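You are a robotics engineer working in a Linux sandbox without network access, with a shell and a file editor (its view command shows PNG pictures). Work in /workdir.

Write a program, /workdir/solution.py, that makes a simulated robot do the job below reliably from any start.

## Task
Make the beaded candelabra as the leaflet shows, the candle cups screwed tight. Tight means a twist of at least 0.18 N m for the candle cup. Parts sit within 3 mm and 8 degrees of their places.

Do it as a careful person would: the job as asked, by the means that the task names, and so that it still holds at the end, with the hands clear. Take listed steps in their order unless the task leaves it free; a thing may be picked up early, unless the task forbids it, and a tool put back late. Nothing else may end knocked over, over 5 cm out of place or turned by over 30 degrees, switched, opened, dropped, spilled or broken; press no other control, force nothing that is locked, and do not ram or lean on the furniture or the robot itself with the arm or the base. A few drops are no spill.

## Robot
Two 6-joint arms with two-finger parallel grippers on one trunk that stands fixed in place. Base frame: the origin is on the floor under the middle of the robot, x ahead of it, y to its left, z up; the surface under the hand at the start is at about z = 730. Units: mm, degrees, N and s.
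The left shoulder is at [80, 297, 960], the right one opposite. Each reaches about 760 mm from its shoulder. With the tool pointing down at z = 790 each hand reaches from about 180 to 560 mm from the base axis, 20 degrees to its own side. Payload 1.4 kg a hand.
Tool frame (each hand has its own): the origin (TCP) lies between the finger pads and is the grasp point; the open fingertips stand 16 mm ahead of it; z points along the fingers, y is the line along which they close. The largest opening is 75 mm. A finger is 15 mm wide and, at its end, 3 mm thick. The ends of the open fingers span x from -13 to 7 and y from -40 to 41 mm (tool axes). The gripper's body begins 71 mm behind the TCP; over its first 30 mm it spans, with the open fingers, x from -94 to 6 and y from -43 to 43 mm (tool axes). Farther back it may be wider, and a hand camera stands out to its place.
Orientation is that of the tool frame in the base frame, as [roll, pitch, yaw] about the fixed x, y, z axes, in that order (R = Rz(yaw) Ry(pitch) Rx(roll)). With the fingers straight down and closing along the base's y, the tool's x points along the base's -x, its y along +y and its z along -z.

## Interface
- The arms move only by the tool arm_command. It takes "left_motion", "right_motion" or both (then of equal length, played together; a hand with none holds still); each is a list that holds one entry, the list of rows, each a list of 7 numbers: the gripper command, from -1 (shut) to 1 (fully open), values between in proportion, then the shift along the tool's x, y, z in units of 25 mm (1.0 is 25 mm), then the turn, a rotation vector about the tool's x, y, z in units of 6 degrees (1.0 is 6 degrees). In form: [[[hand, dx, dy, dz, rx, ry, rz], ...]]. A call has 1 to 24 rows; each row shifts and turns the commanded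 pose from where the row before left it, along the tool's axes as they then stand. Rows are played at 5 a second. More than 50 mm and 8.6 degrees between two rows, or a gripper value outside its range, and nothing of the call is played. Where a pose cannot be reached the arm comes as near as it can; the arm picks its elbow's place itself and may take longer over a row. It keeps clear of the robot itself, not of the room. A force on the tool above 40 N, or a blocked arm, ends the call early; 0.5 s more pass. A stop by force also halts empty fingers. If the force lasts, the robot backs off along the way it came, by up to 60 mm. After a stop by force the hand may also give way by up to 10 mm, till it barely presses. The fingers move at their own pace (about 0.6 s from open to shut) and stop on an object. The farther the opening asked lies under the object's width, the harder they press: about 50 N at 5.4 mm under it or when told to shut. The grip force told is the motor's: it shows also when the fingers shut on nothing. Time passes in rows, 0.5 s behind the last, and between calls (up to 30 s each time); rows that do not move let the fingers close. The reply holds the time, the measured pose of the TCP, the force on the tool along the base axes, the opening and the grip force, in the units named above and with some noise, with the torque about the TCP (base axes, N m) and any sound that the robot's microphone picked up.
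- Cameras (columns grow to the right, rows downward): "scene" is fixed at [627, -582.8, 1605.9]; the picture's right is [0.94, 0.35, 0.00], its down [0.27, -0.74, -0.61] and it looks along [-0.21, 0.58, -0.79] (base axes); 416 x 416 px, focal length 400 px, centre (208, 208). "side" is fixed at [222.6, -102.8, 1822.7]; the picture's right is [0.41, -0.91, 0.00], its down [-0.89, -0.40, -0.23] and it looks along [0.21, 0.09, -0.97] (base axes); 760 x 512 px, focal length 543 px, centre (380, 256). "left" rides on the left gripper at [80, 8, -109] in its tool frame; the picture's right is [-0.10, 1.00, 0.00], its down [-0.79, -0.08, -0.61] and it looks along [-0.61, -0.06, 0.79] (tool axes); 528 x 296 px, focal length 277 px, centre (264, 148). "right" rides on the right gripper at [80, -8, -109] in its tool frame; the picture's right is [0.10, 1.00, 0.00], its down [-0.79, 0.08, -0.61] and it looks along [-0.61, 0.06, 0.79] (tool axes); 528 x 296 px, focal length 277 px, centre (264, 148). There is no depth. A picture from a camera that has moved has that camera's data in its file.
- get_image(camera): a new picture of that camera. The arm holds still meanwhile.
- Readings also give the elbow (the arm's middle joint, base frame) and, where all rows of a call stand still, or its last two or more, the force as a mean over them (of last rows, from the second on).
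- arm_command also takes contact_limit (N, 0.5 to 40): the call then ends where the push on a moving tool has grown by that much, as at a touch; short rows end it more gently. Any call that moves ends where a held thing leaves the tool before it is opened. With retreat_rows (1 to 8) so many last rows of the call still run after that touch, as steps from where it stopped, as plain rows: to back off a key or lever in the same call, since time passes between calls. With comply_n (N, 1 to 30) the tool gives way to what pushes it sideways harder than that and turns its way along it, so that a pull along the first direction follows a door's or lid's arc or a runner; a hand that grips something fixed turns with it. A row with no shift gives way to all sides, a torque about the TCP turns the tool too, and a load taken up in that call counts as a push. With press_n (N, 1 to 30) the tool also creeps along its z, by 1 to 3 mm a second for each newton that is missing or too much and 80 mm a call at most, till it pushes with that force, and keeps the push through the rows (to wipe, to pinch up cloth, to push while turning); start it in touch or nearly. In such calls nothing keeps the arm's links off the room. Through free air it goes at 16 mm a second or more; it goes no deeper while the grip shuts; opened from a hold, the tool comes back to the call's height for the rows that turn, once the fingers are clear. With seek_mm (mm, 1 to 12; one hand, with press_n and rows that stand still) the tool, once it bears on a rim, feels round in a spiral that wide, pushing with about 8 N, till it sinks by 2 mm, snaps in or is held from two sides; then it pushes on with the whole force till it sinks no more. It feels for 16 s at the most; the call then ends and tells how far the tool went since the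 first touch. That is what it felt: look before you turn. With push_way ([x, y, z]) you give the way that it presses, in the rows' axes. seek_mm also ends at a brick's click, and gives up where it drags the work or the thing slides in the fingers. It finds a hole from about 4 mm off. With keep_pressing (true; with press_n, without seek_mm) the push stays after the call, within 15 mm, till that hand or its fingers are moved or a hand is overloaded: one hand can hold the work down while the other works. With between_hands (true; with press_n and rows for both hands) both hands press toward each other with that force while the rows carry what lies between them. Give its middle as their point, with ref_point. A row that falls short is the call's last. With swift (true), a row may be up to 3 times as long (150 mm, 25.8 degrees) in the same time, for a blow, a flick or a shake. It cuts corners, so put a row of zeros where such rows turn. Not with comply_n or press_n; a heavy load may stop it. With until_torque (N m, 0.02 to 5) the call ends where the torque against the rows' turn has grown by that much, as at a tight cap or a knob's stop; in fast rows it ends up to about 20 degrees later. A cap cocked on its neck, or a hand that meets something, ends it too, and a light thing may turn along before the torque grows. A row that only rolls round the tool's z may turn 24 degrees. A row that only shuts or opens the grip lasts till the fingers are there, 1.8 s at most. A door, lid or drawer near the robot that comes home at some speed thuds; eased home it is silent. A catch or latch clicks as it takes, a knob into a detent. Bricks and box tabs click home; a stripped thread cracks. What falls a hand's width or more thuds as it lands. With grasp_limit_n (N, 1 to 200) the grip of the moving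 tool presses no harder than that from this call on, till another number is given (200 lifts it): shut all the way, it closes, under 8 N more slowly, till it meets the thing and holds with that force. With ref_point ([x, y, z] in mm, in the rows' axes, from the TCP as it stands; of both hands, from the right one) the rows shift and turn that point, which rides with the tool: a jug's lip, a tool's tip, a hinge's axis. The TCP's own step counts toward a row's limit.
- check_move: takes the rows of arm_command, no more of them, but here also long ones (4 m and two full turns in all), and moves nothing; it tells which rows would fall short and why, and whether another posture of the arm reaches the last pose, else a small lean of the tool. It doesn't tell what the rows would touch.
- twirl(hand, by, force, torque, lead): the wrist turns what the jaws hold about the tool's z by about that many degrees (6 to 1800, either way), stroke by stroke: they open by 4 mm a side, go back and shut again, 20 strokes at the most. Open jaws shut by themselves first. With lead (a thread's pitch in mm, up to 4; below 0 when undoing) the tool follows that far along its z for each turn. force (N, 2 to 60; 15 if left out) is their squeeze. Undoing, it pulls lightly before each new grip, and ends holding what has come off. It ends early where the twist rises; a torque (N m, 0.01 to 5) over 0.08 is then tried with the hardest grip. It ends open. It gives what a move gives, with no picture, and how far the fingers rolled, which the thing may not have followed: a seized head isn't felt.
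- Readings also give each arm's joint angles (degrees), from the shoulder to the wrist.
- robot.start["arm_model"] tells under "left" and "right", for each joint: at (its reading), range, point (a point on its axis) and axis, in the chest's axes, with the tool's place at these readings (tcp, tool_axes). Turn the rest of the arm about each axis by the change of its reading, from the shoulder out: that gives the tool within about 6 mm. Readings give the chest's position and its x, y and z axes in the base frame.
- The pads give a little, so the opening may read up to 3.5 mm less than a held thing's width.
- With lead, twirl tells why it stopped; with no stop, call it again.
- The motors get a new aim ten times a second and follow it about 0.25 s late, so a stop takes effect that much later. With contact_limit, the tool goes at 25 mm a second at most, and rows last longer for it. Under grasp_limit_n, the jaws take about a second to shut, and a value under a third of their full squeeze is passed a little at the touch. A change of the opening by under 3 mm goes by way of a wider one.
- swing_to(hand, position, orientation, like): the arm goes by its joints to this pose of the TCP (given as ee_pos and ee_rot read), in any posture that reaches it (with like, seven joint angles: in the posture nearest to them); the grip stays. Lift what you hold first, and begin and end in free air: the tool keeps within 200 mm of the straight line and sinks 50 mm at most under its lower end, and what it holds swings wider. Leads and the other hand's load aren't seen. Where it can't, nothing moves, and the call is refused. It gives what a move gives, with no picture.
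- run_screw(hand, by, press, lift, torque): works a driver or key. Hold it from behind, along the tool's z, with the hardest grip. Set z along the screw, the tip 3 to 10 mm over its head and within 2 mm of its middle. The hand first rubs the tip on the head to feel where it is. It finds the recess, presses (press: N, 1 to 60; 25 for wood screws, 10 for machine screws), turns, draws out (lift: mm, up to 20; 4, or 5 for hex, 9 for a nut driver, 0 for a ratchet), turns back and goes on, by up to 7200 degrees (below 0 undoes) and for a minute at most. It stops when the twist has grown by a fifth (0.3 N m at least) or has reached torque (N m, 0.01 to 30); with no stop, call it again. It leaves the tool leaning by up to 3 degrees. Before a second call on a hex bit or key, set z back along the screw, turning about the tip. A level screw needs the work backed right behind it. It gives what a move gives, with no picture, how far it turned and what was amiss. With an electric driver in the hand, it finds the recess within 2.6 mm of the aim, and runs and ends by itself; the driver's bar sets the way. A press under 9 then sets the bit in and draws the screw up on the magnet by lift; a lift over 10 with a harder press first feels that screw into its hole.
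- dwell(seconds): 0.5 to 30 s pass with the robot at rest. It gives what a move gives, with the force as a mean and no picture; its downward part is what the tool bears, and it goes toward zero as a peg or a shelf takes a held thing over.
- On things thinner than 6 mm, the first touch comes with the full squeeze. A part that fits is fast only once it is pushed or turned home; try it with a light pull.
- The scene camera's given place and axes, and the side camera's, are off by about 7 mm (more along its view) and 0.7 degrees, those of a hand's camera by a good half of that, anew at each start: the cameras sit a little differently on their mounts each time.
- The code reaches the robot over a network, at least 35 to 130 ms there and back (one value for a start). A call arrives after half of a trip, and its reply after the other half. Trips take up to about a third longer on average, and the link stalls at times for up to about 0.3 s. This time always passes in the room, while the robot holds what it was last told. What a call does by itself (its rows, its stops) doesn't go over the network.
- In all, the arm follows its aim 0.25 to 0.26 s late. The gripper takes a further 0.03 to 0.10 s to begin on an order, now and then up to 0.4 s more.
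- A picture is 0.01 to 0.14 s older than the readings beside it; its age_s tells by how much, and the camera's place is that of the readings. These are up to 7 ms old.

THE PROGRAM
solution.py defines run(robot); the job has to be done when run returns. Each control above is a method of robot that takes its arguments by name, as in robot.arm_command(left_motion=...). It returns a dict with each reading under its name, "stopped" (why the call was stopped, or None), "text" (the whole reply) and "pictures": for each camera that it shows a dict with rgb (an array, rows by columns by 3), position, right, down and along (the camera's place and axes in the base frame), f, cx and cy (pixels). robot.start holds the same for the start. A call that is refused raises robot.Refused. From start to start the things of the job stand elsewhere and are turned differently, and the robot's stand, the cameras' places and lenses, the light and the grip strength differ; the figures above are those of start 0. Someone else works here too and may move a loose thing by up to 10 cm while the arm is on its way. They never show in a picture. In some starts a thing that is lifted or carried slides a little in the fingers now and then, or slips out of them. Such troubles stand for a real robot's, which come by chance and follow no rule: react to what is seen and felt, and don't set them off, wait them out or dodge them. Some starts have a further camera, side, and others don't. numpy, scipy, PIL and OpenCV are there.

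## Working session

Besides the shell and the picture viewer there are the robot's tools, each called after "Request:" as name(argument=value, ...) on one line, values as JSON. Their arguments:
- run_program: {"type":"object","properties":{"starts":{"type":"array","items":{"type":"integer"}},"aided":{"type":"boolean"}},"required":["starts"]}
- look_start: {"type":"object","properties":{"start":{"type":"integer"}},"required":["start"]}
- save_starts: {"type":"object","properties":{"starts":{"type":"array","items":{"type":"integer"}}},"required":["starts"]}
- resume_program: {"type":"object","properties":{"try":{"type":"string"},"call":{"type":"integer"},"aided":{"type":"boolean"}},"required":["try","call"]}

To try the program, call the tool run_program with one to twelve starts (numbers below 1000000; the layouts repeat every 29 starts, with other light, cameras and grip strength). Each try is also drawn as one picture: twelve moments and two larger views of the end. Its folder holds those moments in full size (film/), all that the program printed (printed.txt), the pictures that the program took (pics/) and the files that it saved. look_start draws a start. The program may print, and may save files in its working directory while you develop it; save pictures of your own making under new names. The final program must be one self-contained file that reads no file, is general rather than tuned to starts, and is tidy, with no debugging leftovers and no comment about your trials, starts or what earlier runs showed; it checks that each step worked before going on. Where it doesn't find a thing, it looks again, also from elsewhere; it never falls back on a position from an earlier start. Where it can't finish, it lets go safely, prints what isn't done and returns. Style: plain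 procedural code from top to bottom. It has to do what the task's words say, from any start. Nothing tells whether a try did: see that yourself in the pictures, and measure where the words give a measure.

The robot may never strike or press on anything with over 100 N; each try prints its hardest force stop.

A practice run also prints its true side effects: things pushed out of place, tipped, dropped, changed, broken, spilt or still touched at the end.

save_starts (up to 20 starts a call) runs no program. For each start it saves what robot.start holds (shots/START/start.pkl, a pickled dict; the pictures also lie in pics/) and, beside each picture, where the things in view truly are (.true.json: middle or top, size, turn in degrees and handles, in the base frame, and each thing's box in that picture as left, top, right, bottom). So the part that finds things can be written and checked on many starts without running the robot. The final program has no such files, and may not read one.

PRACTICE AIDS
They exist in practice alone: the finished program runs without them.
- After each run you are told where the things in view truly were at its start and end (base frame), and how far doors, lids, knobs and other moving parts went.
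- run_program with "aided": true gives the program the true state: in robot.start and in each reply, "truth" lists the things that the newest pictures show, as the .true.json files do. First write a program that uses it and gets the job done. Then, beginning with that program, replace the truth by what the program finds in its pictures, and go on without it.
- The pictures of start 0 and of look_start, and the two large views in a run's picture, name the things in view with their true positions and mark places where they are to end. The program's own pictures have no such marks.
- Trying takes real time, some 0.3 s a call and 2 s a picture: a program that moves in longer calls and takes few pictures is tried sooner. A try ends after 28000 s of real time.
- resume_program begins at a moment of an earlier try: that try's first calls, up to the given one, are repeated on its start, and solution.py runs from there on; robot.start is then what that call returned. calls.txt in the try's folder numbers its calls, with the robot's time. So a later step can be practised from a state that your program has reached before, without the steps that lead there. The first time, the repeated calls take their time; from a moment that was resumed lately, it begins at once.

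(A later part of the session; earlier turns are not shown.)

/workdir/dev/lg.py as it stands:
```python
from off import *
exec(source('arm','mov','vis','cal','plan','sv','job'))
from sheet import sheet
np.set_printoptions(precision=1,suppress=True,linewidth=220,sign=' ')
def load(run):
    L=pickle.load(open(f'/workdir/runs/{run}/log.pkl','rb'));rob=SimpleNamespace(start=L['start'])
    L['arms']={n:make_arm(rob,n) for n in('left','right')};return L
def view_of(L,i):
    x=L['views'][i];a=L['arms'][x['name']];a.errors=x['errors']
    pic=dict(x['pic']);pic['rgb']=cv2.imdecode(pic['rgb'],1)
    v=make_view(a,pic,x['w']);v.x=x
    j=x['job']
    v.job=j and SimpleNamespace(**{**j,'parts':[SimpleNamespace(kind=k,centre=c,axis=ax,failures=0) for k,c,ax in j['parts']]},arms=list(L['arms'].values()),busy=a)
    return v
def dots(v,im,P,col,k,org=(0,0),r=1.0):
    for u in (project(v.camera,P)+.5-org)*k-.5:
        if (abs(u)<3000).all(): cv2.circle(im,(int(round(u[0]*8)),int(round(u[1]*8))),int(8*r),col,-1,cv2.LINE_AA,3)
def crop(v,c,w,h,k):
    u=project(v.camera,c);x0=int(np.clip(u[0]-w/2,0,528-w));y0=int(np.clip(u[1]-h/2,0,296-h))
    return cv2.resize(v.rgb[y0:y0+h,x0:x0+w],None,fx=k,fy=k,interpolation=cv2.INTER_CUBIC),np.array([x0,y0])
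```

View /workdir/start0/pics/000_side.png

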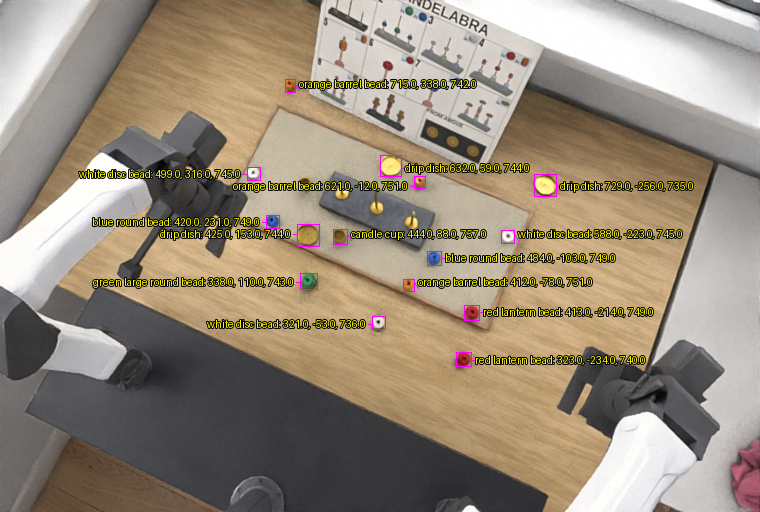

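```bash
cd /workdir; ls runs | tail -30; ls pics | head -50; cat runs/011_start1/out.txt | head -90; cat dev/w8.py dev/w10.py dev/t3.py dev/t4.py dev/off.py dev/common.py
```

```text
007_start34
007_start9
008_start10
008_start34
009_start1
009_start11
009_start15
009_start16
009_start18
009_start21
009_start27
009_start3
009_start31
009_start36
009_start5
009_start6
010_start1
010_start21
011_start1
011_start11
011_start15
011_start16
011_start18
011_start21
011_start27
011_start3
011_start31
011_start36
011_start5
011_start6
a.png
b.png
   4.1 #2 PLAN blue (1,) left [456.9 -48.  749.5] h-41 t32 lift 0 cost 1.5 onto -31
   8.6 #4  look v0 1.13 moved [-0.8  0.4  0.1] axis [ 0.  0.  1.] err [-0.9 -0.6  0.6] tilt 0
  13.9 #8  take [ 2.2  0.   6.8] w 25.8
  17.4 #12  held v1 1.03 [ 2.5  0.1  6.7] lean [-0.4  0.1] err [-2.9 -2.9  0.5] tilt 0
  17.4 #12  rod 0.61 [-3.6 -2.5 -0.4] hl [-1.9 -4.  -0.4]
  24.3 #20   stop trial<experiment stopped in row 4 (left hand): the force on the tool changed by as much as was asked; the comman p [ 529.6   19.1  848.6] F [0.4, -0.7, 3.8] w 25.8
  24.3 #20 TRIAL blue t32 rod 1 pull False [ 3.8 -0.3  2.2] [ 3.4  0.3 -0.5] [ 3.3  0.2 -0.3] [ 3.3  0.4 -0.4] [ 3.2  0.3 -0.3] [ 3.2 -0.3 -0.4] [ 3.7  0.4  0. ] Fz [ 8.   6.2  5.7  4.6  5.1]
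  25.3 #22  held v2 1.04 [ 2.7  0.1  6.4] lean [-1.1  0.6] err [-1.9 -0.7  0.8] tilt 1
  25.3 #22  rod 0.61 [-2.4 -1.2  0.5] hl [-1.4 -2.2  0.5]
  32.3 #30   stop trial<experiment stopped in row 3 (left hand): the force on the tool changed by as much as was asked; the comman p [ 533.3   19.2  848.5] F [1.0, -1.3, 4.3] w 25.8
  32.3 #30 TRIAL blue t32 rod 1 push False [-2.8 -0.2  4.5] [-2.4 -0.9  0.2] [ 1.5 -0.2 -0.5] [ 3.2 -0.8 -0.4] [ 4.4  0.2 -0.3] [ 5.6  0.5 -1. ] [ 6.2  0.6 -0.9] Fz [ 0.2 -0.4  0.   1.   2.3]
  33.5 #32  held v3 1.02 [ 2.8  0.1  6.2] lean [-1.2  0.7] err [-2.5 -0.8  1.3] tilt 0
  33.5 #32  rod 0.61 [-2.2 -0.8  0.3] hl [-1.4 -1.8  0.3]
  38.8 #38   stop trial<experiment stopped in row 2 (left hand): the force on the tool changed by as much as was asked; the comman p [ 528.1   22.6  847. ] F [-0.5, -0.2, 1.6] w 25.8
  38.8 #38 TRIAL blue t32 rod 1 down False [-0.8 -0.   5.2] [-0.3 -0.4  1.8] [ 0.1 -0.5 -0.1] [-0.1  0.3 -1.7] [-0.2  0.5 -2.1] Fz [ 0.4  0.2  0.1]
  39.9 #40  held v4 1.03 [ 2.9  0.2  6.1] lean [-1.3  0.7] err [-2.2 -0.   1.4] tilt 0
  39.9 #40  rod 0.62 [-1.9 -0.6  0.3] hl [-1.3 -1.5  0.3]
  45.8 #44 TRIAL blue t32 rod 1 wig True [ 0.4 -0.5  3. ] [-1.  -0.1 -6.4] [ -1.8  -0.7 -10.4] Fz [ 0.1]
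  47.2 #46  held v5 1.03 [ 3.   0.2  6. ] lean [-1.4  0.8] err [-3.2 -2.2  1.6] tilt 0
  47.2 #46  rod 0.60 [-3.4 -2.3  0.9] hl [-1.7 -3.7  0.9]
  54.1 #54   stop trial<experiment stopped in row 4 (left hand): the force on the tool changed by as much as was asked; the comman p [ 529.1   19.5  848.7] F [0.7, -1.0, 2.5] w 25.8
  54.1 #54 TRIAL blue t32 rod 1 pull False [ 2.2  0.2  4.6] [ 2.9 -0.  -1.1] [ 2.8 -0.  -0.3] [ 2.7  0.1 -0.8] [ 2.7  0.3 -0.5] [ 2.1  0.2 -0.5] [ 2.7  0.3 -0.9] Fz [ 1.7  2.2  3.9  2.1  1.4]
  55.2 #56  held v6 1.06 [ 3.1  0.2  5.8] lean [-2.4  1.5] err [-4.2 -1.8  1.5] tilt 1
  55.2 #56  rod 0.59 [-3.3 -2.4  1. ] hl [-1.7 -3.7  1. ]
  62.0 #64   stop trial<experiment stopped in row 3 (left hand): the force on the tool changed by as much as was asked; the comman p [ 527.2   20.7  848.6] F [-2.1, 0.8, -0.3] w 25.8
  62.0 #64 TRIAL blue t32 rod 1 push False [-2.4  0.4  6.1] [-3.3 -0.3  0.3] [-1.  -0.6 -0.3] [ 0.4 -0.2 -1.2] [ 0.7 -0.2 -1.7] [ 0.7  0.  -1.8] [-0.   0.5 -1. ] Fz [ 0.3 -0.3  1.3  2.7  2.9]
  63.1 #66  held v7 1.04 [ 3.1  0.2  5.8] lean [-1.8  1.2] err [-3.1 -0.8  1.4] tilt 0
  63.1 #66  rod 0.62 [-2.9 -1.5  0.7] hl [-1.7 -2.8  0.7]
  68.1 #72 TRIAL blue t32 rod 1 down False [-1.7  0.3  5. ] [-0.8 -0.   1.8] [-0.5 -0.2 -0.6] [-0.3 -0.3 -1.8] [-0.4 -0.1 -3.6] Fz [ 0.   0.9  1.6]
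  69.3 #74  held v8 1.02 [ 3.1  0.1  5.6] lean [-1.9  1.3] err [-2.8 -0.7  1.6] tilt 0
  69.3 #74  rod 0.63 [-2.6 -1.6  0.6] hl [-1.5 -2.7  0.6]
  75.1 #78 TRIAL blue t32 rod 1 wig True [ 0.5  0.5  4.7] [-0.8  1.4 -4.8] [-1.   0.1 -9.1] Fz [ 0.1]
  78.3 #79  sink 61 False foot-tip [ -0.4   0.4 -69.3] F [0.0, 0.5, 0.8]
  80.7 #82  seen v9 -0.17691356041598283 err [ 0.3 -0.7 -0.5] tilt 0
  80.7 #82 PLAN dish (0,) left [ 498.7  298.1  734.8] h-0 t32 lift 0 cost 0.5 onto -37
  83.3 #84  look v10 0.81 moved [ 0.9 -1.5 -0.2] axis [ 0.  0.  1.] err [ 0.6 -2.3 -0.4] tilt 0
  89.1 #88  take [  4.1   0.   13.2] w 42.9
  94.0 #92  held v11 0.91 [ 3.9 -0.1 13.6] lean [ 1.  -1.6] err [-0.2 -1.2  0.1] tilt 1
  94.0 #92  rod 0.55 [-1.  -1.2  1.6] hl [-0.1 -1.6  1.6]
 101.0 #100   stop trial<experiment stopped in row 3 (left hand): the force on the tool changed by as much as was asked; the comman p [528.2 -54.2 915.9] F [2.3, -3.3, 3.8] w 42.9
 101.0 #100 TRIAL dish t32 rod 0 pull False [ 5.1  0.9  5.6] [ 4.6  0.3 -0.7] [ 2.4  1.3 -0.7] [ 2.3  0.8 -1.3] [ 1.8  0.4 -1.2] [ 0.3 -0.2 -1.1] [ 0.6  0.6 -1.6] Fz [ 1.9  2.4  2.9  2.7  1.8]
 102.2 #102  held v12 1.02 [ 3.7 -0.2 13.6] lean [ 1.4 -1.5] err [-1.9 -1.7  0.2] tilt 1
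 102.2 #102  rod 0.65 [-3.1 -1.7 -1.3] hl [-1.5 -3.2 -1.3]
 108.2 #109 TRIAL dish t32 rod 0 push True [-3.2 -0.3  5.4] [-2.8 -0.5  1. ] [-1.7 -0.1  0.1] [ 0.5  0.7 -2. ] [ 0.6  0.1 -3. ] [  0.    0.3 -11.9] Fz [ 5.4 -0.5 -1.3 -1.4]
 109.5 #111  held v13 1.00 [ 3.6 -0.2 13.7] lean [ 1.7 -1.4] err [-2.7 -3.  -0. ] tilt 1
 109.5 #111  rod 0.61 [-3.9 -2.6 -0.4] hl [-1.6 -4.4 -0.4]
 114.6 #117 TRIAL dish t32 rod 0 down True [-0.8  0.5  5.3] [-0.5  0.  -0.1] [-0.1  0.5 -0. ] [-0.3  0.9 -3.1] [-0.4  0.8 -9.2] Fz [-0.2 -0.1 -1.4]
 116.1 #119  held v14 0.99 [ 3.6 -0.2 13.8] lean [ 1.7 -1.3] err [-2.4 -3.4 -0.1] tilt 1
 116.1 #119  rod 0.66 [-4.  -2.4 -0.9] hl [-1.7 -4.3 -0.9]
 122.0 #123 TRIAL dish t32 rod 0 wig True [-0.8  0.   0.5] [ 0.3  1.7 -5.8] [ -0.5   1.1 -13.8] Fz [-1.8]
 123.5 #125  held v15 0.99 [ 3.6 -0.2 13.9] lean [ 1.7 -1.5] err [-2.2 -2.2  1. ] tilt 1
 123.5 #125  rod 0.67 [-2.9 -1.6 -0.6] hl [-1.3 -3.1 -0.6]
 130.6 #133   stop trial<experiment stopped in row 4 (left hand): the force on the tool changed by as much as was asked; the comman p [527.9 -57.9 915.2] F [-2.3, 1.5, 0.2] w 42.9
 130.6 #133 TRIAL dish t32 rod 0 pull False [ 4.5  0.3  4. ] [ 4.7 -0.3  0. ] [ 4.4  0.2  0.2] [ 4.3 -0.3  0.5] [ 4.4  0.2  0.8] [ 4.3 -0.3  0.3] [ 4.4 -1.1 -0.1] Fz [ 6.9  4.   4.3  4.   4.8]
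 131.8 #135  held v16 1.00 [ 3.5 -0.2 13.9] lean [ 1.6 -1.5] err [-2.1 -2.2  0.4] tilt 1
 131.8 #135  rod 0.66 [-3.5 -1.8 -0.9] hl [-1.7 -3.5 -0.9]
 139.0 #143   stop trial<experiment stopped in row 3 (left hand): the force on the tool changed by as much as was asked; the comman p [525.5 -54.3 914.7] F [-4.1, 3.3, -0.7] w 42.9
 139.0 #143 TRIAL dish t32 rod 0 push False [-5.  -0.1  2.8] [-4.  -0.1  0.5] [-0.6 -0.1  0.4] [ 1.1 -0.2 -0.5] [ 1.5 -0.1 -1. ] [ 1.9  0.  -1. ] [ 0.7  0.9 -0.4] Fz [ 4.2 -1.5 -2.  -0.1 -0.9]
 140.1 #145  held v17 1.00 [ 3.5 -0.1 14.1] lean [ 1.5 -1.7] err [-1.4 -1.   0.6] tilt 1
 140.1 #145  rod 0.63 [-2.1 -0.9  0.2] hl [-1.2 -2.   0.2]
 145.1 #151 TRIAL dish t32 rod 0 down True [-0.4 -0.2  6.1] [-0.3  0.   1.4] [-0.7 -0.6 -2. ] [-0.1 -0.5 -2.6] [ 0.  -0.1 -9.1] Fz [-0.5  0.8  0.3]
 146.5 #153  held v18 0.99 [ 3.5 -0.  14.2] lean [ 1.4 -2. ] err [-1.  -2.2 -0.7] tilt 1
 146.5 #153  rod 0.62 [-2.7 -1.3 -0.3] hl [-1.4 -2.7 -0.3]
 152.4 #157 TRIAL dish t32 rod 0 wig True [-0.5 -0.1  3.3] [ 0.3  0.5 -3.4] [  0.3  -1.2 -11. ] Fz [-1.1]
 156.4 #158  sink 82 False foot-tip [  0.9  -0.7 -91.7] F [0.6, -0.8, 1.3]
 158.7 #161  seen v19 0.5145900018919747 err [ 0.6 -0.7 -1. ] tilt 0
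 158.7 #161 PLAN cup (-1,) right [ 720.2 -302.4  748. ] h-0 t43 lift 0 cost -1.2 onto 19
 167.1 #165  look v20 0.99 moved [ 0.5  0.9 -1. ] axis [ 0.  0.  1.] 
 173.2 #169  take [  4.8   0.   11.3] w 26.6
 177.7 #173  held v21 0.87 [  4.9   0.2  12.1] lean [ 1.2  0.3] 
 177.7 #173  rod 0.59 [-1.7  2.3 -1. ] hl [-0.9  2.7 -1. ]
 184.4 #181   stop trial<experiment stopped in row 3 (right hand): the force on the tool changed by as much as was asked; the comma p [ 529.7 -131.8  861.3] F [0.4, -0.5, 2.4] w 26.6
 184.4 #181 TRIAL cup t43 rod -1 pull False [ 2.8  0.7  2.8] [ 3.8 -0.7  0.2] [ 3.9  0.5 -0.1] [ 3.9  0.1  0.1] [ 3.8 -0.5  0.5] [ 3.7 -0.7  0.6] [ 4.4 -0.1  0.6] Fz [ 1.9  6.3  6.   2.7  2.9]
 185.4 #183  held v22 0.93 [  4.5   0.1  12.3] lean [ 0.9  0.3] 
 185.4 #183  rod 0.56 [-0.6  0.2 -0.7] hl [-0.5  0.4 -0.7]
 192.4 #191   stop trial<experiment stopped in row 3 (right hand): the force on the tool changed by as much as was asked; the comma p [ 526.4 -135.3  860.3] F [-2.3, 0.0, 2.5] w 26.6
 192.4 #191 TRIAL cup t43 rod -1 push False [-4.6 -0.5  4.8] [-4.3 -0.3  1.1] [-2.8  0.1  0. ] [ 0.2 -0.7  0.3] [ 0.3 -0.6 -0.3] [ 0.3 -0.5 -0.5] [-0.4  0.1 -0.5] Fz [ 0.   0.2  1.1  5.2  7.3]
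 193.6 #193  held v23 0.93 [  4.3   0.2  12.6] lean [ 2.   0.6] 
 193.6 #193  rod 0.57 [-0.4  0.1 -0.8] hl [-0.3  0.2 -0.8]
 199.1 #199   stop trial<experiment stopped in row 3 (right hand): the force on the tool changed by as much as was asked; the comma p [ 525.8 -135.6  859.7] F [-2.9, 0.1, 1.7] w 26.6
 199.1 #199 TRIAL cup t43 rod -1 down False [-0.5 -0.3  5.1] [-1.  -0.6  1.2] [-1.1 -0.2 -0.6] [-0.9  0.8 -1.7] [-1.3  0.2 -1.1] Fz [ 0.  -0.3  6.2]
 200.2 #201  held v24 0.98 [  4.2   0.2  12.8] lean [ 2.8  1. ] 
 200.2 #201  rod 0.59 [-0.5  0.  -0.8] hl [-0.4  0.2 -0.8]
 206.3 #205   stop trial<experiment stopped in row 2 (right hand): the force on the tool changed by as much as was asked; the comma p [ 524.5 -136.   854.4] F [-0.2, 0.4, 4.5] w 26.6
 206.3 #205 TRIAL cup t43 rod -1 wig True [-1.2 -0.3  4.2] [-2.1  1.3 -6.4] [-2.5  0.2 -6.5] Fz [ 2.6]
 207.7 #207  held v25 0.98 [  4.    0.1  12.8] lean [ 4.3  1.3] 
 207.7 #207  rod 0.46 [-1.2  3.3 -3. ] hl [-0.   3.5 -3. ]
 211.6 #211 TRIAL cup t43 rod -1 pull True [ 2.3 -0.7  2. ] [ 2.5 -0.6 -2.9] [  1.5  -1.8 -12. ] Fz [-0.8]
 213.2 #213  held v26 0.98 [  4.    0.2  12.8] lean [ 3.5  1.4] 
 213.2 #213  rod 0.31 [-3.4  4.7 -2.8] hl [-1.7  5.6 -2.8]
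from lg import *
import glob
from multiprocessing import Pool
def one(run):
    L=load(run[5:]);o=[];seen={}
    for i,x in enumerate(L['views']):
        h=x['job'] and x['job']['held']
        if not h or not x['who'].startswith(('trial','thread')): continue
        seen[h.kind]=seen.get(h.kind,0)+1
        if seen[h.kind]>2: continue
        v=view_of(L,i);p,R=v.tool;c=p+R@h.centre
        T=[t['centre'] for t in x['truth'] or [] if NAME.get(t['name'][:4])==h.kind and np.linalg.norm(t['centre']-c)<15]
        ray=c-v.camera[0];ray/=np.linalg.norm(ray)
        d=(T[0]-c)@ray if T else 0
        v.x=None;v.arm=None;v.job=None
        o.append((run[9:],h.kind,v,c+d*ray,bool(T)))
    return o
if __name__=='__main__':
    pickle.dump(sum(Pool(2).map(one,sorted(glob.glob('runs/01[01]*'))),[]),open('/tmp/held.pkl','wb'))
from lg import *
from multiprocessing import Pool
np.set_printoptions(precision=2)
H=pickle.load(open('/tmp/held.pkl','rb'))
sym=lambda p:[[(p[0],-p[1]),(p[2],-p[3]),(p[2],p[3]),(p[0],p[1])]]
M={'blue':(lambda p:[ball(p[0],21)],[13]),'green':(lambda p:[ball(p[0],26)],[16]),'red':(lambda p:sym([p[0],10,p[1],p[2]]),[7.7,13,3.5]),'orange':(lambda p:sym([p[0],12,p[1],p[2]]),[7.5,10,9]),'white':(lambda p:sym([p[0],6,p[1],p[2]]),[10.5,12,4.5]),
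 'dish':(lambda p:[[(p[0],-p[1]),(p[0],p[1])]],[21.5,4.7]),'cup':(lambda p:[[(p[0],-p[1]),(p[0],-3)],[(p[2],p[3]),(p[2],p[1])]],[7,18,13,-4])}
def sd(v,solids,c,ax,U):
    o=[]
    for h in hulls_of(v.camera,solids,c,ax):
        F=project(v.camera,h);S=np.roll(F,-1,0)-F;N=S[:,::-1]*[1,-1]/np.linalg.norm(S,axis=1,keepdims=True)
        o.append((U@N.T-(F*N).sum(1)).max(1))
    return np.min(o,0)
def fit(kind):
    f,p0=M[kind];p=np.array(p0,float);X=[h for h in H if h[1]==kind];Z=np.zeros((len(X),5))
    C=[];Ds=[]
    for r,k,v,c,t in X:
        c=match(v,k,c,UP,4)[1];C.append(c);Ds.append(frame_of((c-v.camera[0])/np.linalg.norm(c-v.camera[0])).T)
    for it in range(5):
        A=np.diag(1/np.full(len(p),.7)**2);b=A@(p0-p);keep=[]
        for j,(r,k,v,_,t) in enumerate(X):
            pose=lambda z:(C[j]+z[:3]@Ds[j],turn([z[3],z[4],0])@UP)
            P,W=silhouette(v.camera,hulls_of(v.camera,f(p),*pose(Z[j])));U,N=drawn(v.camera,P,W);off,tr=edge_offsets(v,U,N,3 if it==0 else 2)
            tr*=sample(v.free,U[:,None])[:,0];U=U+off[:,None]*N;x=np.r_[p,Z[j]];n=len(p)
            g=lambda x:sd(v,f(x[:n]),*pose(x[n:]),U);r0=g(x);J=np.array([(g(x+.05*e)-r0)/.05 for e in np.eye(len(x))]).T
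            w=4*tr/(1+(r0/(2 if it==0 else .6))**2);Hh=J.T*w@J;gg=-J.T@(w*r0)
            pr=1/np.array([5,5,.8 if t else 1.5,1.5,1.5])**2;Hz=Hh[n:,n:]+np.diag(pr);gz=gg[n:]-pr*Z[j];K=np.linalg.inv(Hz)
            A+=Hh[:n,:n]-Hh[:n,n:]@K@Hh[n:,:n];b+=gg[:n]-Hh[:n,n:]@K@gz;keep.append((K,gz,Hh[n:,:n]))
        d=np.linalg.solve(A,b);p+=d
        for j,(K,gz,B) in enumerate(keep): Z[j]+=K@(gz-B@d)
    return f'{kind} {len(X)} {p} depth {Z[:,2].mean():.2f} {Z[:,2].std():.2f} lean {Z[:,3:].mean(0)} {Z[:,3:].std(0)}'
for r in Pool(2).map(fit,M): print(r)
# plan all layouts offline
from off import *
exec(source('arm','mov','vis','cal','plan','sv','job'))
np.set_printoptions(precision=0,suppress=True,linewidth=200)
from multiprocessing import Pool
def one(s):
    rob=SimpleNamespace(start=common.load(s)[0]);A=[make_arm(rob,n) for n in('left','right')]
    E,base,P,leaf=pickle.load(open(f'runs/009_start{s}/cal.pkl','rb'))
    for a,e in zip(A,E): a.errors=e
    job=SimpleNamespace(arms=A,busy=None,base=base,leaflet=leaf,stacks={r:[] for r in ROD_TIP},parts=[SimpleNamespace(kind=k,centre=c,axis=UP,failures=0) for k,c in P])
    o=[];t=time.time()
    for kind,rod in STEPS:
        for n in range(3):
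            w=plan_direct(job,kind,rod) or plan_shift(job,kind)
            if w is None: o.append(f'NONE {kind} {[p.centre for p in job.parts if p.kind==kind]}');break
            job.parts=[p for p in job.parts if p is not w.part];job.busy=w.arm
            if w.onto:
                x=''
                if kind=='cup':
                    rad=bearing(w.arm,rod_point(base,rod,0));x=max((len(stroke_plan(job,w.arm,rod,tl,grip_offset('cup',UP,tl,False),rad)),tl) for tl in TILTS[:-1])
                o.append(f"{kind[:2]}{w.arm.name[0]}{w.tilt}/{w.heading-bearing(w.arm,w.part.centre):.0f}{'^'*(w.lift>0)}/{w.cost:.0f}{x}");break
            p,R=w.pose;held=SimpleNamespace(kind=kind,centre=(w.part.centre-p)@R,axis=UP@R,tilt=w.tilt)
            p,R=plan_put(job,w.arm,held);w.part.centre=p+R@held.centre;job.parts.append(w.part);o.append(f'[shift {kind} t{w.tilt} {w.part.centre[:2]}]')
        job.stacks[rod].append(kind)
    return f'{s} {time.time()-t:.0f}s '+' '.join(o)
for r in Pool(2).map(one,S009): print(r)
from off import *
exec(source('arm','mov','vis','cal','plan','sv','job'))
np.set_printoptions(precision=0,suppress=True,linewidth=200)
from multiprocessing import Pool
B=pickle.load(open('dev/bases.pkl','rb'))
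def one(s):
    st,T=common.load(s);rob=SimpleNamespace(start=st);A=[make_arm(rob,n) for n in('left','right')]
    base=np.array([*B[s],0.]);P=[(NAME[x['name'][:4]],np.array(x['centre'])) for x in T]
    job=SimpleNamespace(arms=A,busy=None,base=base,leaflet=np.array([165,-150,130]),stacks={r:[] for r in ROD_TIP},parts=[SimpleNamespace(kind=k,centre=c,axis=UP,failures=0) for k,c in P])
    if s in S009: job.leaflet=pickle.load(open(f'runs/009_start{s}/cal.pkl','rb'))[3]
    o=[];t=time.time()
    for kind,rod in STEPS[:16]:
        for n in range(3):
            w=plan_direct(job,kind,rod) or plan_shift(job,kind)
            if w is None: o.append(f'NONE {kind} {[off_base(base,p.centre) for p in job.parts if p.kind==kind]}');break
            job.parts=[p for p in job.parts if p is not w.part];job.busy=w.arm
            if w.onto:
                if w.cost>6 or w.lift: o.append(f"{kind}{w.tilt}^{w.lift}/{w.cost:.0f}{off_base(base,w.part.centre)}")
                break
            p,R=w.pose;held=SimpleNamespace(kind=kind,centre=(w.part.centre-p)@R,axis=UP@R,tilt=w.tilt);o.append(f'[shift {kind} t{w.tilt}^{w.lift} {w.cost:.0f} {off_base(base,w.part.centre)}]')
            p,R=plan_put(job,w.arm,held);w.part.centre=p+R@held.centre;job.parts.append(w.part)
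        job.stacks[rod].append(kind)
    return f'{s} {B[s]} {time.time()-t:.0f}s '+' '.join(o)
for r in Pool(2).map(one,range(29)): print(r)
import sys;sys.path.insert(0,'dev')
import pickle,time,os,common
def source(*names): return ''.join(open(f'/workdir/dev/{n}.py').read() for n in names)
NAME={'blue':'blue','gree':'green','red ':'red','oran':'orange','whit':'white','drip':'dish','cand':'cup'}
S009=(1,3,5,6,11,15,16,18,21,27,31,36)
def load9(s,G):
    from types import SimpleNamespace
    import numpy as np
    L=pickle.load(open(f'/workdir/runs/009_start{s}/log.pkl','rb'));rob=SimpleNamespace(start=L[-1]['start'])
    A={n:G['make_arm'](rob,n) for n in('left','right')}
    V=[G['make_view'](A[x['name']],x['pic'],75) for x in L[:-1]]
    T=[(NAME[x['name'][:4]],np.array(x['centre']),x['tilt']) for x in common.load(s)[1]]
    return list(A.values()),V,T
def draw(G,view,items,im=None):
    import cv2,numpy as np
    im=view.rgb.copy() if im is None else im;k=im.shape[1]/528
    for kind,c,*ax in items:
        if (c-view.camera[0])@view.camera[1][:,2]<60: continue
        for (P,W),col in zip(G['outline'](view.camera,kind,c,*ax),((255,0,255),(0,255,255))):
            for u in (G['project'](view.camera,P)+.5)*k-.5:
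                if (abs(u)<3000).all(): cv2.circle(im,(int(round(u[0]*8)),int(round(u[1]*8))),int(3*k),col,-1,cv2.LINE_AA,3)
    return im
import json,pickle,numpy as np,cv2
def load(i):
    s=pickle.load(open(f'/workdir/shots/{i}/start.pkl','rb'))
    t={}
    for c in ['scene','side','left','right']:
        try:
            for x in json.load(open(f'/workdir/shots/{i}/pics/000_{c}.true.json'))['things']:
                t[(x['name'],tuple(x['centre']))]=x
        except FileNotFoundError: pass
    return s,list(t.values())
```

```bash
cd /workdir; grep -l SCREWED runs/01[01]*/out.txt; for s in $(grep -l "SCREWED True" runs/011*/out.txt | head -2); do echo $s; grep -E "stroke|stop turn|SCREWED|TEXT" $s | cut -c1-230; done; cat dev/w2.py
```

```text
runs/011_start1/out.txt
runs/011_start15/out.txt
runs/011_start16/out.txt
runs/011_start18/out.txt
runs/011_start21/out.txt
runs/011_start27/out.txt
runs/011_start3/out.txt
runs/011_start6/out.txt
runs/011_start16/out.txt
 257.0 #264  stroke t32 29..-35 at -34 [-1.3 -0.5 -0. ] F [-3.3, -2.8, -6.5] M [-0.4, -0.01, 0.05] 26.5
 268.3 #269  stroke t32 86..-34 at -33 [ 0.3 -3.2  6.3] F [-4.1, -3.6, -0.3] M [-0.48, 0.19, 0.0] 26.0
 278.4 #273  stroke t32 86..-34 at -34 [-0.9 -1.9  6.1] F [-4.4, -4.3, -0.6] M [-0.26, 0.1, 0.06] 26.0
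 288.6 #277  stroke t32 86..-34 at -34 [-0.  -2.7  6.5] F [2.8, 1.5, -0.8] M [-0.47, 0.11, 0.04] 26.0
 298.8 #281  stroke t32 86..-34 at -34 [-0.6 -2.1  5.7] F [-3.8, -3.7, 0.1] M [-0.18, -0.08, 0.09] 26.0
 309.2 #285  stroke t32 86..-34 at -34 [ 0.1 -2.8  5.6] F [-2.1, -2.1, -0.5] M [-0.49, 0.2, -0.01] 26.3
 319.4 #289  stroke t32 86..-34 at -34 [-0.5 -1.2  7.3] F [5.3, 4.4, 2.4] M [-0.33, 0.29, 0.09] 25.7
 329.4 #293  stroke t32 86..-34 at -33 [-0.  -2.5  6.2] F [-2.7, -3.4, -0.5] M [-0.46, 0.17, 0.0] 26.5
 339.4 #297  stroke t32 86..-34 at -34 [-0.2 -1.8  5.6] F [-2.3, -3.6, -0.3] M [-0.31, 0.21, 0.08] 25.5
 349.4 #301  stroke t32 86..-34 at -33 [ 0.  -2.   6.1] F [-3.5, -3.1, 0.1] M [-0.29, 0.1, 0.07] 26.5
 363.4 #306  stroke t32 90..-34 at -34 [ 0.4 -1.8  7. ] F [1.8, 0.1, 1.9] M [-0.12, 0.16, -0.02] 25.5
 378.1 #311  stroke t32 90..-34 at -33 [ 0.9 -2.2  7. ] F [-1.1, -2.8, 1.3] M [-0.25, 0.07, 0.25] 26.5
 385.9 #315   stop turn_cup<screw stopped in row 4 (right hand): the torque grew by the amount asked; the commanded pose is now t p [525.2 -30.2 856.5] F [-3.2, -0.7, 0.5] w 25.5
 385.9 #315  stroke t32 90..-34 at 84 [-2.9  3.8  6.1] F [-3.2, -0.7, 0.5] M [0.16, -0.12, -0.14] 25.5
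 390.2 #319   stop turn_cup<screw stopped in row 3 (right hand): the torque grew by the amount asked; the commanded pose is now t p [525.5 -34.2 852.3] F [-4.2, -1.7, 0.0] w 26.0
 390.2 #319  stroke t32 90..-34 at 91 [-2.9 -0.2  1.9] F [-4.2, -1.7, 0.0] M [0.14, 0.07, -0.25] 26.0
 396.0 #323 SCREWED True
runs/011_start18/out.txt
 259.0 #274  stroke t38 -28..-92 at -92 [ 5.7 -0.6  5. ] F [7.9, -1.1, -3.4] M [-0.33, 0.21, 0.02] 25.6
 271.0 #279  stroke t38 27..-93 at -91 [  5.1   1.4  11.4] F [-3.7, 4.5, 2.7] M [-0.01, 0.29, 0.03] 26.5
 281.7 #283  stroke t38 27..-93 at -91 [  5.8   0.8  11.3] F [3.3, 1.1, 4.9] M [0.06, 0.38, 0.03] 25.4
 292.1 #287  stroke t38 27..-93 at -91 [  5.3   1.   11. ] F [-5.2, 3.2, 1.5] M [-0.16, 0.29, 0.02] 26.5
 302.7 #291  stroke t38 27..-93 at -92 [  5.2   0.   11.5] F [-3.7, 2.5, 2.2] M [-0.15, 0.37, 0.06] 25.4
 312.4 #295  stroke t38 27..-93 at -92 [  4.5   0.2  11.3] F [-2.0, 2.2, 2.4] M [-0.1, 0.32, 0.03] 26.5
 322.1 #299  stroke t38 27..-93 at -92 [ 4.9 -0.3 10.8] F [3.2, -0.2, 1.8] M [-0.19, 0.3, 0.06] 25.4
 332.2 #303  stroke t38 27..-93 at -92 [  4.7   0.9  11. ] F [-4.6, 1.0, 0.2] M [0.0, 0.32, 0.05] 26.5
 342.1 #307  stroke t38 27..-93 at -91 [  4.1   0.9  11.3] F [-5.0, 1.0, 1.0] M [-0.07, 0.38, 0.06] 25.5
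 352.3 #311  stroke t38 27..-93 at -92 [  3.8   1.4  10.5] F [-4.2, -0.2, -0.3] M [0.0, 0.3, 0.07] 26.6
 366.3 #316  stroke t38 31..-93 at -92 [  5.3   0.2  10.9] F [-5.6, 1.3, -0.5] M [-0.09, 0.32, 0.03] 25.3
 380.4 #321   stop turn_cup<screw stopped in row 6 (left hand): the torque grew by the amount asked; the commanded pose is now th p [ 532.    46.5  928. ] F [7.1, -2.0, 1.2] w 26.5
 380.4 #321  stroke t38 31..-93 at -80 [ 6.8 -0.6 11.5] F [7.1, -2.0, 1.2] M [0.15, 0.21, -0.17] 26.5
 387.4 #325   stop turn_cup<screw stopped in row 3 (left hand): the torque grew by the amount asked; the commanded pose is now th p [ 521.9   42.6  916.8] F [-3.3, 3.2, 0.9] w 26.3
 387.4 #325  stroke t38 31..-93 at 32 [-1.3  0.3  0.6] F [-3.3, 3.2, 0.9] M [-0.03, -0.15, -0.14] 26.3
 393.1 #329 SCREWED True
from lg import *
L=load(sys.argv[1]);t0,t1=map(float,sys.argv[2:4])
for c in L['calls']:
    if t0<c['t']<t1:
        a=L['arms'][c['name']];p,R=forward(a,c['q']);pa,Ra=forward(a,c['aim'])
        print(f"{c['t']:6.1f} {c['who'][:12]:12s} {'S' if c['stop'] else ' '} aim",c['aim'],'lag',c['aim']-c['q'],'p',p,'dp',p-pa,'F',np.array(c['F']),c['w'])
```

```bash
cd /workdir; python3 dev/w2.py 011_start18 225 300 | cut -c1-20,62-260; python3 dev/w2.py 011_start18 0 40 | cut -c1-20,62-260
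```

```text
 225.1 trial<experi 7] lag [-0.2  0.6  0.2 -0.4  0.4  0.3] p [ 526.5   47.7  925.5] dp [ 0.   0.2  6. ] F [-4.5  2.8  1.4] 25.7
 225.9 trial<experi 7] lag [-0.1  0.7  0.2 -0.7  0.3  0.4] p [ 527.2   47.1  925.3] dp [-1.   0.6  6.3] F [-4.4  1.2  1.6] 25.7
 226.6 trial<experi 7] lag [-0.2  0.7  0.5 -1.4  0.4  0.3] p [ 527.6   47.3  925. ] dp [-2.4  1.7  6.5] F [-5.5  2.8  3.2] 25.7
 227.4 trial<experi 7] lag [-0.2  0.9  0.3 -1.3  0.2  0.3] p [ 529.4   47.1  925.1] dp [-2.3  2.5  7. ] F [-5.8  2.9  3.4] 25.7
 228.7 trial<experi 7] lag [-0.2  0.8  1.2 -0.6 -0.   0.2] p [ 530.4   46.8  924.7] dp [ 3.9 -0.6 13.7] F [-3.   2.3  9.4] 25.7
 229.9 experiment<r 6] lag [-0.1  0.4  0.2  0.1  0.3  0.4] p [ 528.    46.9  929.3] dp [ 1.4 -0.6  5.2] F [-1.5  0.  -1.5] 25.7
 230.8 steer<trial  6] lag [-0.1  0.3  0.2  0.3  0.3  0.4] p [ 528.8   47.   930.7] dp [ 1.9 -0.9  4.7] F [-1.   0.4 -1.3] 25.7
 231.6 steer<trial  6] lag [-0.1  0.3  0.5 -0.1  0.2  0.4] p [ 527.9   46.9  928.3] dp [ 1.6 -1.4  5.7] F [ 0.6 -0.4 -0.1] 25.7
 232.3 trial<experi 6] lag [-0.1  0.4  0.8 -0.6  0.3  0.4] p [ 527.9   47.5  926.1] dp [ 1.5 -0.8  7.6] F [-0.5  0.1  5.4] 25.7
 233.1 trial<experi 6] lag [-0.1  0.5  0.9 -0.7  0.3  0.4] p [ 528.    47.5  925.6] dp [ 1.6 -0.7  9.1] F [-0.1  0.3  6.8] 25.7
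 233.8 trial<experi 6] lag [-0.1  0.8  0.8 -0.6  0.2  0.5] p [ 527.8   47.2  925. ] dp [ 1.4 -1.  10.5] F [-0.9  1.4  8.7] 25.7
 235.0 trial<experi 6] lag [-0.1  0.9  1.2  0.5 -0.3  0.4] p [ 533.1   46.3  925.2] dp [ 7.8 -2.5 16.7] F [-2.   2.  11.5] 25.7
 235.9 experiment<r 6] lag [-0.1  0.5  0.2 -0.   0.5  0.4] p [ 526.    47.5  925.4] dp [ 0.7 -1.4  6.1] F [-1.9  1.  -1.1] 25.7
 236.9 steer<trial  5] lag [-0.1  0.4  0.5 -0.   0.4  0.5] p [ 530.2   46.   933.6] dp [ 1.7 -1.9  7. ] F [-3.   2.5 -0.9] 25.7
 237.6 steer<trial  5] lag [-0.1  0.3  0.8 -0.4  0.4  0.5] p [ 529.1   46.9  928.4] dp [ 1.6 -1.6  6.9] F [ 0.4 -0.1 -0.2] 25.7
 240.8 trial<experi 4] lag [-0.1  0.8  1.  -0.4  0.3  0.6] p [ 530.2   47.8  925.4] dp [ 2.9 -2.2 12.7] F [-7.4  3.8  7. ] 25.7
 241.7 trial<experi 5] lag [-0.1  1.1  1.   0.8 -0.3  0.5] p [ 535.6   45.9  926. ] dp [ 8.4 -2.7 18.5] F [-5.   3.4 12.1] 25.7
 242.7 experiment<r 5] lag [-0.2  0.3  0.9 -0.3  0.4  0.4] p [ 529.8   47.1  927. ] dp [ 2.6 -1.6  8.1] F [-5.   2.3 -0.6] 25.7
 243.6 steer<trial  6] lag [-0.1  0.2  0.7 -0.1  0.4  0.4] p [ 531.8   45.3  930.3] dp [ 2.3 -1.6  6.2] F [-2.5  1.3 -1.3] 25.7
 244.3 steer<trial  5] lag [-0.1  0.3  0.9 -0.5  0.3  0.5] p [ 531.7   45.4  929.2] dp [ 1.8 -1.4  7.2] F [ 0.  -0.3  0. ] 25.7
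 245.1 trial<experi 6] lag [-0.1  0.5  0.9 -0.5  0.3  0.4] p [ 531.9   45.3  926.5] dp [ 2.  -1.5  9.6] F [-0.5  0.4  7.3] 25.7
 245.9 trial<experi 6] lag [-0.1  0.5  0.8 -0.1  0.3  0.4] p [ 531.5   45.7  926.5] dp [ 3.3 -2.  10.1] F [ 0.8  0.6  4.9] 25.7
 246.6 trial<experi 6] lag [-0.1  0.5  0.9  0.4  0.4  0.4] p [ 531.2   45.6  926.5] dp [ 4.8 -3.1 10.6] F [ 0.5  0.4  4.9] 25.7
 247.4 trial<experi 6] lag [-0.2  0.4  0.9  0.8  0.4  0.4] p [ 531.2   46.1  926.5] dp [ 6.6 -3.5 11.1] F [ 0.9  0.7  6. ] 25.7
 248.1 trial<experi 6] lag [-0.1  0.4  0.8  1.4  0.3  0.4] p [ 530.7   45.5  926.7] dp [ 7.8 -5.1 11.8] F [ 1.8 -0.9  5.8] 25.7
 249.4 trial<experi 6] lag [-0.1  0.2  1.3  1.3  0.3  0.4] p [ 532.3   45.5  927.2] dp [ 9.4 -5.1 12.3] F [ 1.4  0.   3. ] 25.7
 250.4 experiment<r 6] lag [-0.2 -0.   0.9  1.1  0.3  0.4] p [ 530.3   47.   932.6] dp [ 7.4 -3.7  7.9] F [-0.8 -0.1 -2.4] 25.7
 251.3 steer<trial  7] lag [-0.2 -0.2  1.3  0.7  0.4  0.3] p [ 525.5   47.8  934.2] dp [ 7.4 -3.7  8.3] F [ 2.3 -2.1  0.1] 25.7
 252.1 steer<trial  7] lag [-0.1  0.1  1.1  0.7  0.3  0.4] p [ 524.9   47.3  930.6] dp [ 6.7 -4.1  9.1] F [ 2.  -0.2  0. ] 25.7
 252.8 trial<experi 7] lag [-0.1  0.3  1.   0.8  0.3  0.3] p [ 525.    47.3  927.2] dp [ 6.7 -4.1 10.8] F [ 0.   0.6 -0.2] 25.7
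 253.6 trial<experi 7] lag [-0.1  0.   1.3  0.3  0.4  0.4] p [ 526.    46.5  924.9] dp [ 6.  -3.9  8.9] F [-4.5  1.2 -0.1] 25.7
 254.3 trial<experi 7] lag [-0.1  0.4  0.8  0.3  0.4  0.3] p [ 526.3   46.8  924.8] dp [ 4.5 -2.7  9.3] F [-3.8  2.   1.9] 25.7
 255.2 trial<experi 7] lag [-0.2  0.4  1.2 -0.5  0.3  0.3] p [ 526.9   47.   924.5] dp [ 3.3 -1.5  9.5] F [-6.   3.7  2.9] 25.7
 256.5 trial<experi 7] lag [-0.1  0.4  1.3  0.6  0.2  0.3] p [ 526.    47.   920.6] dp [ 7.6 -4.2 13.2] F [-0.2 -0.1  6. ] 25.7
 259.0 turn_cup<scr 1] lag [-0.2 -1.2  3.3 -0.9 -0.1  0.7] p [ 531.5   47.6  925.3] dp [ 5.6 -0.5  4.9] F [ 7.9 -1.1 -3.4] 25.6
 261.1 set_grip<scr 1] lag [-0.4 -1.4  3.1 -0.9 -0.4  0.8] p [ 531.9   50.1  922.4] dp [ 6.  2.  2.] F [-1.1  0.5  0.5] 37.6
 263.9 screw<experi 4] lag [-0.1  0.1  1.2  1.2  0.3  0.4] p [ 533.1   42.6  931.6] dp [ 8.4 -4.9 10.5] F [ 3.9 -2.3  0.4] 37.6
 266.2 turn_cup<scr  ] lag [-0.2 -0.7  3.6 -0.6 -0.   0. ] p [ 533.4   42.7  934.2] dp [ 7.4 -3.  11.5] F [ 1.  -0.8  1.1] 37.7
 267.2 set_grip<scr  ] lag [-0.3 -1.   4.2 -1.9 -0.5 -0.3] p [ 531.5   46.6  933.7] dp [  5.5   0.9  11. ] F [ 1.3 -1.7  1.4] 26.6
 271.0 turn_cup<scr 7] lag [-0.4 -0.4  3.1 -1.   0.1  1.7] p [ 530.7   50.8  932.4] dp [  5.    1.4  11.3] F [-3.7  4.5  2.7] 26.5
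 273.1 set_grip<scr 7] lag [-0.4 -0.6  3.3 -1.3 -0.   1.6] p [ 530.5   51.   931.4] dp [  4.8   1.6  10.3] F [ 1.6 -0.7  0.8] 37.5
 276.8 turn_cup<scr  ] lag [-0.3 -0.9  3.9 -0.5  0.2 -0.1] p [ 534.6   42.5  932.9] dp [ 8.6 -3.2 10.6] F [-3.4  2.8 -0.8] 37.5
 277.8 set_grip<scr  ] lag [-0.4 -1.3  4.5 -1.7 -0.2 -0.4] p [ 532.8   45.9  932.5] dp [  6.8   0.2  10.2] F [-4.4  5.1 -0.2] 25.5
 281.7 turn_cup<scr 7] lag [-0.4 -0.9  4.1 -1.5  0.1  1.4] p [ 531.4   50.2  931.9] dp [  5.7   0.8  11.2] F [ 3.3  1.1  4.9] 25.4
 283.3 set_grip<scr 7] lag [-0.4 -1.   4.3 -1.7  0.1  1.6] p [ 531.2   50.7  931.5] dp [  5.5   1.3  10.8] F [ 0.9 -0.1  0.1] 38.4
 287.2 turn_cup<scr  ] lag [-0.4 -0.3  2.6  0.3  0.4 -0.5] p [ 534.3   42.7  932.3] dp [ 8.3 -3.  10.4] F [-4.   4.1 -1.2] 38.4
 288.2 set_grip<scr  ] lag [-0.4 -1.   4.  -1.7  0.  -0.3] p [ 531.8   46.5  932.4] dp [  5.8   0.8  10.5] F [-3.2  2.1  0. ] 26.6
 292.1 turn_cup<scr 7] lag [-0.5 -1.   4.1 -1.7  0.4  1.3] p [ 530.9   50.4  931.3] dp [  5.2   1.   10.9] F [-5.2  3.2  1.5] 26.5
 293.8 set_grip<scr 7] lag [-0.5 -0.8  3.7 -1.4  0.4  1.7] p [ 530.9   50.9  931.4] dp [  5.2   1.5  11. ] F [ 2.4 -0.6  0.3] 37.5
 297.6 turn_cup<scr  ] lag [-0.5  0.7  0.9  1.3  0.4 -0.6] p [ 534.4   44.5  932.6] dp [ 8.4 -1.2 11. ] F [-2.9  2.8 -1.1] 37.5
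 298.9 set_grip<scr  ] lag [-0.5  0.5  1.1  0.7 -0.  -0.7] p [ 533.3   47.   932.1] dp [  7.3   1.3  10.5] F [-2.8  2.9  0.6] 25.5
   1.8 cached<exper  [-0.1 -0.1  0.2 -0.4 -0.   0.2] p [ 328.   408.8  960.6] dp [-0.9  0.2  0.6] F [ 1.9  0.  -0.2] 75.0
   2.9 cached<exper  ] lag [-0.   0.  -0.1 -0.  -0.1  0.3] p [ 328.5 -408.3  959.8] dp [-0.4  0.3 -0.2] F [ 0.2  0.7 -0.6] 75.0
   5.6 travel<take   [-0.   0.3 -0.1 -0.2  0.  -0.1] p [ 551.2 -323.6  788.4] dp [-0.6  0.2  1.4] F [-4.  -0.2  1. ] 35.0
   7.9 take<experim  [-0.   0.1  0.1 -0.3  0.  -0.1] p [ 566.4 -324.5  751.8] dp [-0.5  0.1  0.5] F [-2.4  1.2  0.1] 35.0
   8.7 steer<take    [ 0.   0.1  0.1 -0.4  0.  -0. ] p [ 566.9 -324.7  747.7] dp [-0.5 -0.   0.8] F [-1.2  0.   1. ] 35.0
   9.6 set_grip<tak  [ 0.1 -0.   0.2 -0.3 -0.   0. ] p [ 567.2 -325.3  747.1] dp [-0.2 -0.6  0.2] F [-1.7  0.   0.2] 20.2
  10.8 withdraw<tak  [-0.  -0.3  0.4 -0.2  0.  -0.1] p [ 553.3 -324.1  785.6] dp [ 0.7  0.1 -1.1] F [ 0.9  0.2 -0.5] 20.2
  12.9 travel<exper  [ 0.2 -0.4  0.5 -0.4 -0.1  0.2] p [512.3 -52.4 873.5] dp [ 0.7 -0.9 -1.4] F [-2.3 -1.3 -1.7] 20.2
  14.1 experiment<r  [ 0.1 -0.   0.2 -0.3 -0.1  0.1] p [533.7 -39.9 864. ] dp [ 0.3 -0.7  0.8] F [-3.  -1.4 -0.5] 20.2
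  15.0 steer<trial   [ 0.2 -0.4  0.5 -0.6 -0.3  0.3] p [528.2 -40.7 855.2] dp [-0.1 -1.2 -1.2] F [ 2.7  1.2  0.4] 20.2
  15.8 steer<trial   [ 0.2 -0.2  0.6 -0.7 -0.3  0.4] p [529.1 -39.8 855.5] dp [ 0.4 -0.9  0.9] F [-1.4 -1.6 -0.4] 20.2
  16.5 trial<experi  [ 0.1 -0.1  0.4 -0.6 -0.3  0.4] p [528.7 -39.7 849.9] dp [-0.  -0.9  0.3] F [ 0.7  0.8  0.2] 20.2
  17.3 trial<experi  [ 0.1  0.1 -0.1 -0.2 -0.3  0.4] p [529.8 -38.9 849.5] dp [-0.7 -1.   0.4] F [-2.2 -0.6 -0.9] 20.2
  18.0 trial<experi  [ 0.1  0.1  0.1 -0.5 -0.3  0.4] p [531.5 -38.1 849.2] dp [-0.7 -1.2  0.5] F [-2.2 -0.4 -1. ] 20.2
  18.8 trial<experi  [ 0.1  0.1  0.2 -1.  -0.3  0.4] p [531.6 -37.6 849.1] dp [-2.4 -1.7  0.9] F [-3.8 -1.9  1.3] 20.2
  19.5 trial<experi  [ 0.1  0.1  0.4 -1.7 -0.3  0.4] p [532.  -37.8 848.8] dp [-3.7 -2.9  1.1] F [-4.1 -2.6  3.6] 20.2
  20.9 trial<experi  [ 0.2  1.  -0.9 -0.5 -0.4  0.4] p [531.4 -38.5 849.5] dp [-3.4 -3.1  3.2] F [-2.5 -2.3  0.2] 20.2
  22.0 experiment<r  [ 0.2  0.7 -1.  -0.2 -0.4  0.4] p [531.6 -38.5 859.5] dp [-3.3 -3.   0.4] F [-1.4  0.3 -1.2] 20.2
  22.9 steer<trial   [ 0.3  0.7 -0.8 -0.5 -0.4  0.4] p [531.1 -38.5 858.3] dp [-3.2 -3.5  0.9] F [ 1.9  0.6  0. ] 20.2
  23.7 steer<trial   [ 0.2  0.8 -0.7 -0.6 -0.4  0.5] p [531.  -37.4 855.2] dp [-3.3 -3.   2.3] F [ 0.5 -0.1  2.2] 20.2
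  24.4 trial<experi  [ 0.2  0.8 -0.8 -0.5 -0.4  0.5] p [530.8 -37.3 850.9] dp [-3.5 -3.   2. ] F [-2.7 -2.3  1.2] 20.2
  25.2 trial<experi  [ 0.2  0.8 -0.8 -0.6 -0.4  0.5] p [530.8 -37.4 849.5] dp [-3.4 -3.1  2.6] F [-0.2  0.2  0.8] 20.2
  26.0 trial<experi  [ 0.2  1.1 -0.9 -0.5 -0.5  0.6] p [531.1 -37.4 849. ] dp [-3.1 -3.1  4.1] F [ 3.3  1.7  2.6] 20.2
  27.3 trial<experi  [ 0.2  1.1 -1.1 -0.4 -0.4  0.5] p [530.3 -37.7 848.4] dp [-3.9 -3.4  3.5] F [-1.8 -2.2  0.3] 20.2
  28.5 experiment<r  [ 0.2  0.5 -0.7 -0.4 -0.4  0.5] p [531.3 -37.5 859.3] dp [-3.  -3.1  0.1] F [ 0.2 -0.4 -0.9] 20.2
  29.4 steer<trial   [ 0.2  0.7 -0.6 -0.5 -0.4  0.5] p [532.2 -37.5 860. ] dp [-2.5 -2.9  2.1] F [ 2.1  0.4 -0.6] 20.2
  30.1 steer<trial   [ 0.2  0.7 -0.3 -0.9 -0.4  0.5] p [531.4 -37.5 855.2] dp [-2.8 -2.8  3.5] F [ 1.1  0.3  0.9] 20.2
  33.3 trial<experi 1] lag [ 0.2  0.9 -0.9 -0.3 -0.4  0.5] p [529.8 -36.9 845.5] dp [-2.9 -2.9  2.5] F [ 1.6 -0.5 -0.8] 20.2
  34.2 trial<experi  [ 0.2  0.9 -0.8 -0.3 -0.3  0.4] p [529.6 -38.3 840.9] dp [-2.6 -2.6  3.1] F [ 0.1  0.4  0.5] 20.2
  35.6 experiment<r  [ 0.1  0.7 -0.9 -0.2 -0.3  0.4] p [528.9 -38.7 860.2] dp [-3.4 -2.8  0.5] F [ 0.3  0.9 -0.9] 20.2
  36.5 steer<trial   [ 0.2  0.9 -0.9 -0.3 -0.3  0.5] p [535.2 -36.3 860.3] dp [-2.6 -3.1  2.6] F [-2.8 -1.5 -1. ] 20.2
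  37.3 steer<trial   [ 0.2  1.  -0.8 -0.7 -0.3  0.4] p [533.2 -36.3 855.4] dp [-3.8 -3.5  3.8] F [-0.1  0.4  0.4] 20.2
  38.0 trial<experi  [ 0.2  0.9 -0.8 -0.5 -0.3  0.4] p [533.7 -35.8 850. ] dp [-3.3 -3.   3.3] F [ 0.  -0.7  0.8] 20.2
  38.8 trial<experi  [ 0.2  1.  -0.9  0.  -0.3  0.4] p [533.5 -35.8 850.1] dp [-1.7 -2.   4. ] F [ 2.7  0.6  2.8] 20.2
  39.5 trial<experi  [ 0.1  0.7 -0.4 -0.  -0.4  0.5] p [533.2 -35.7 850. ] dp [-0.3 -1.   4.4] F [ 1.3  1.3  2.6] 20.2
```

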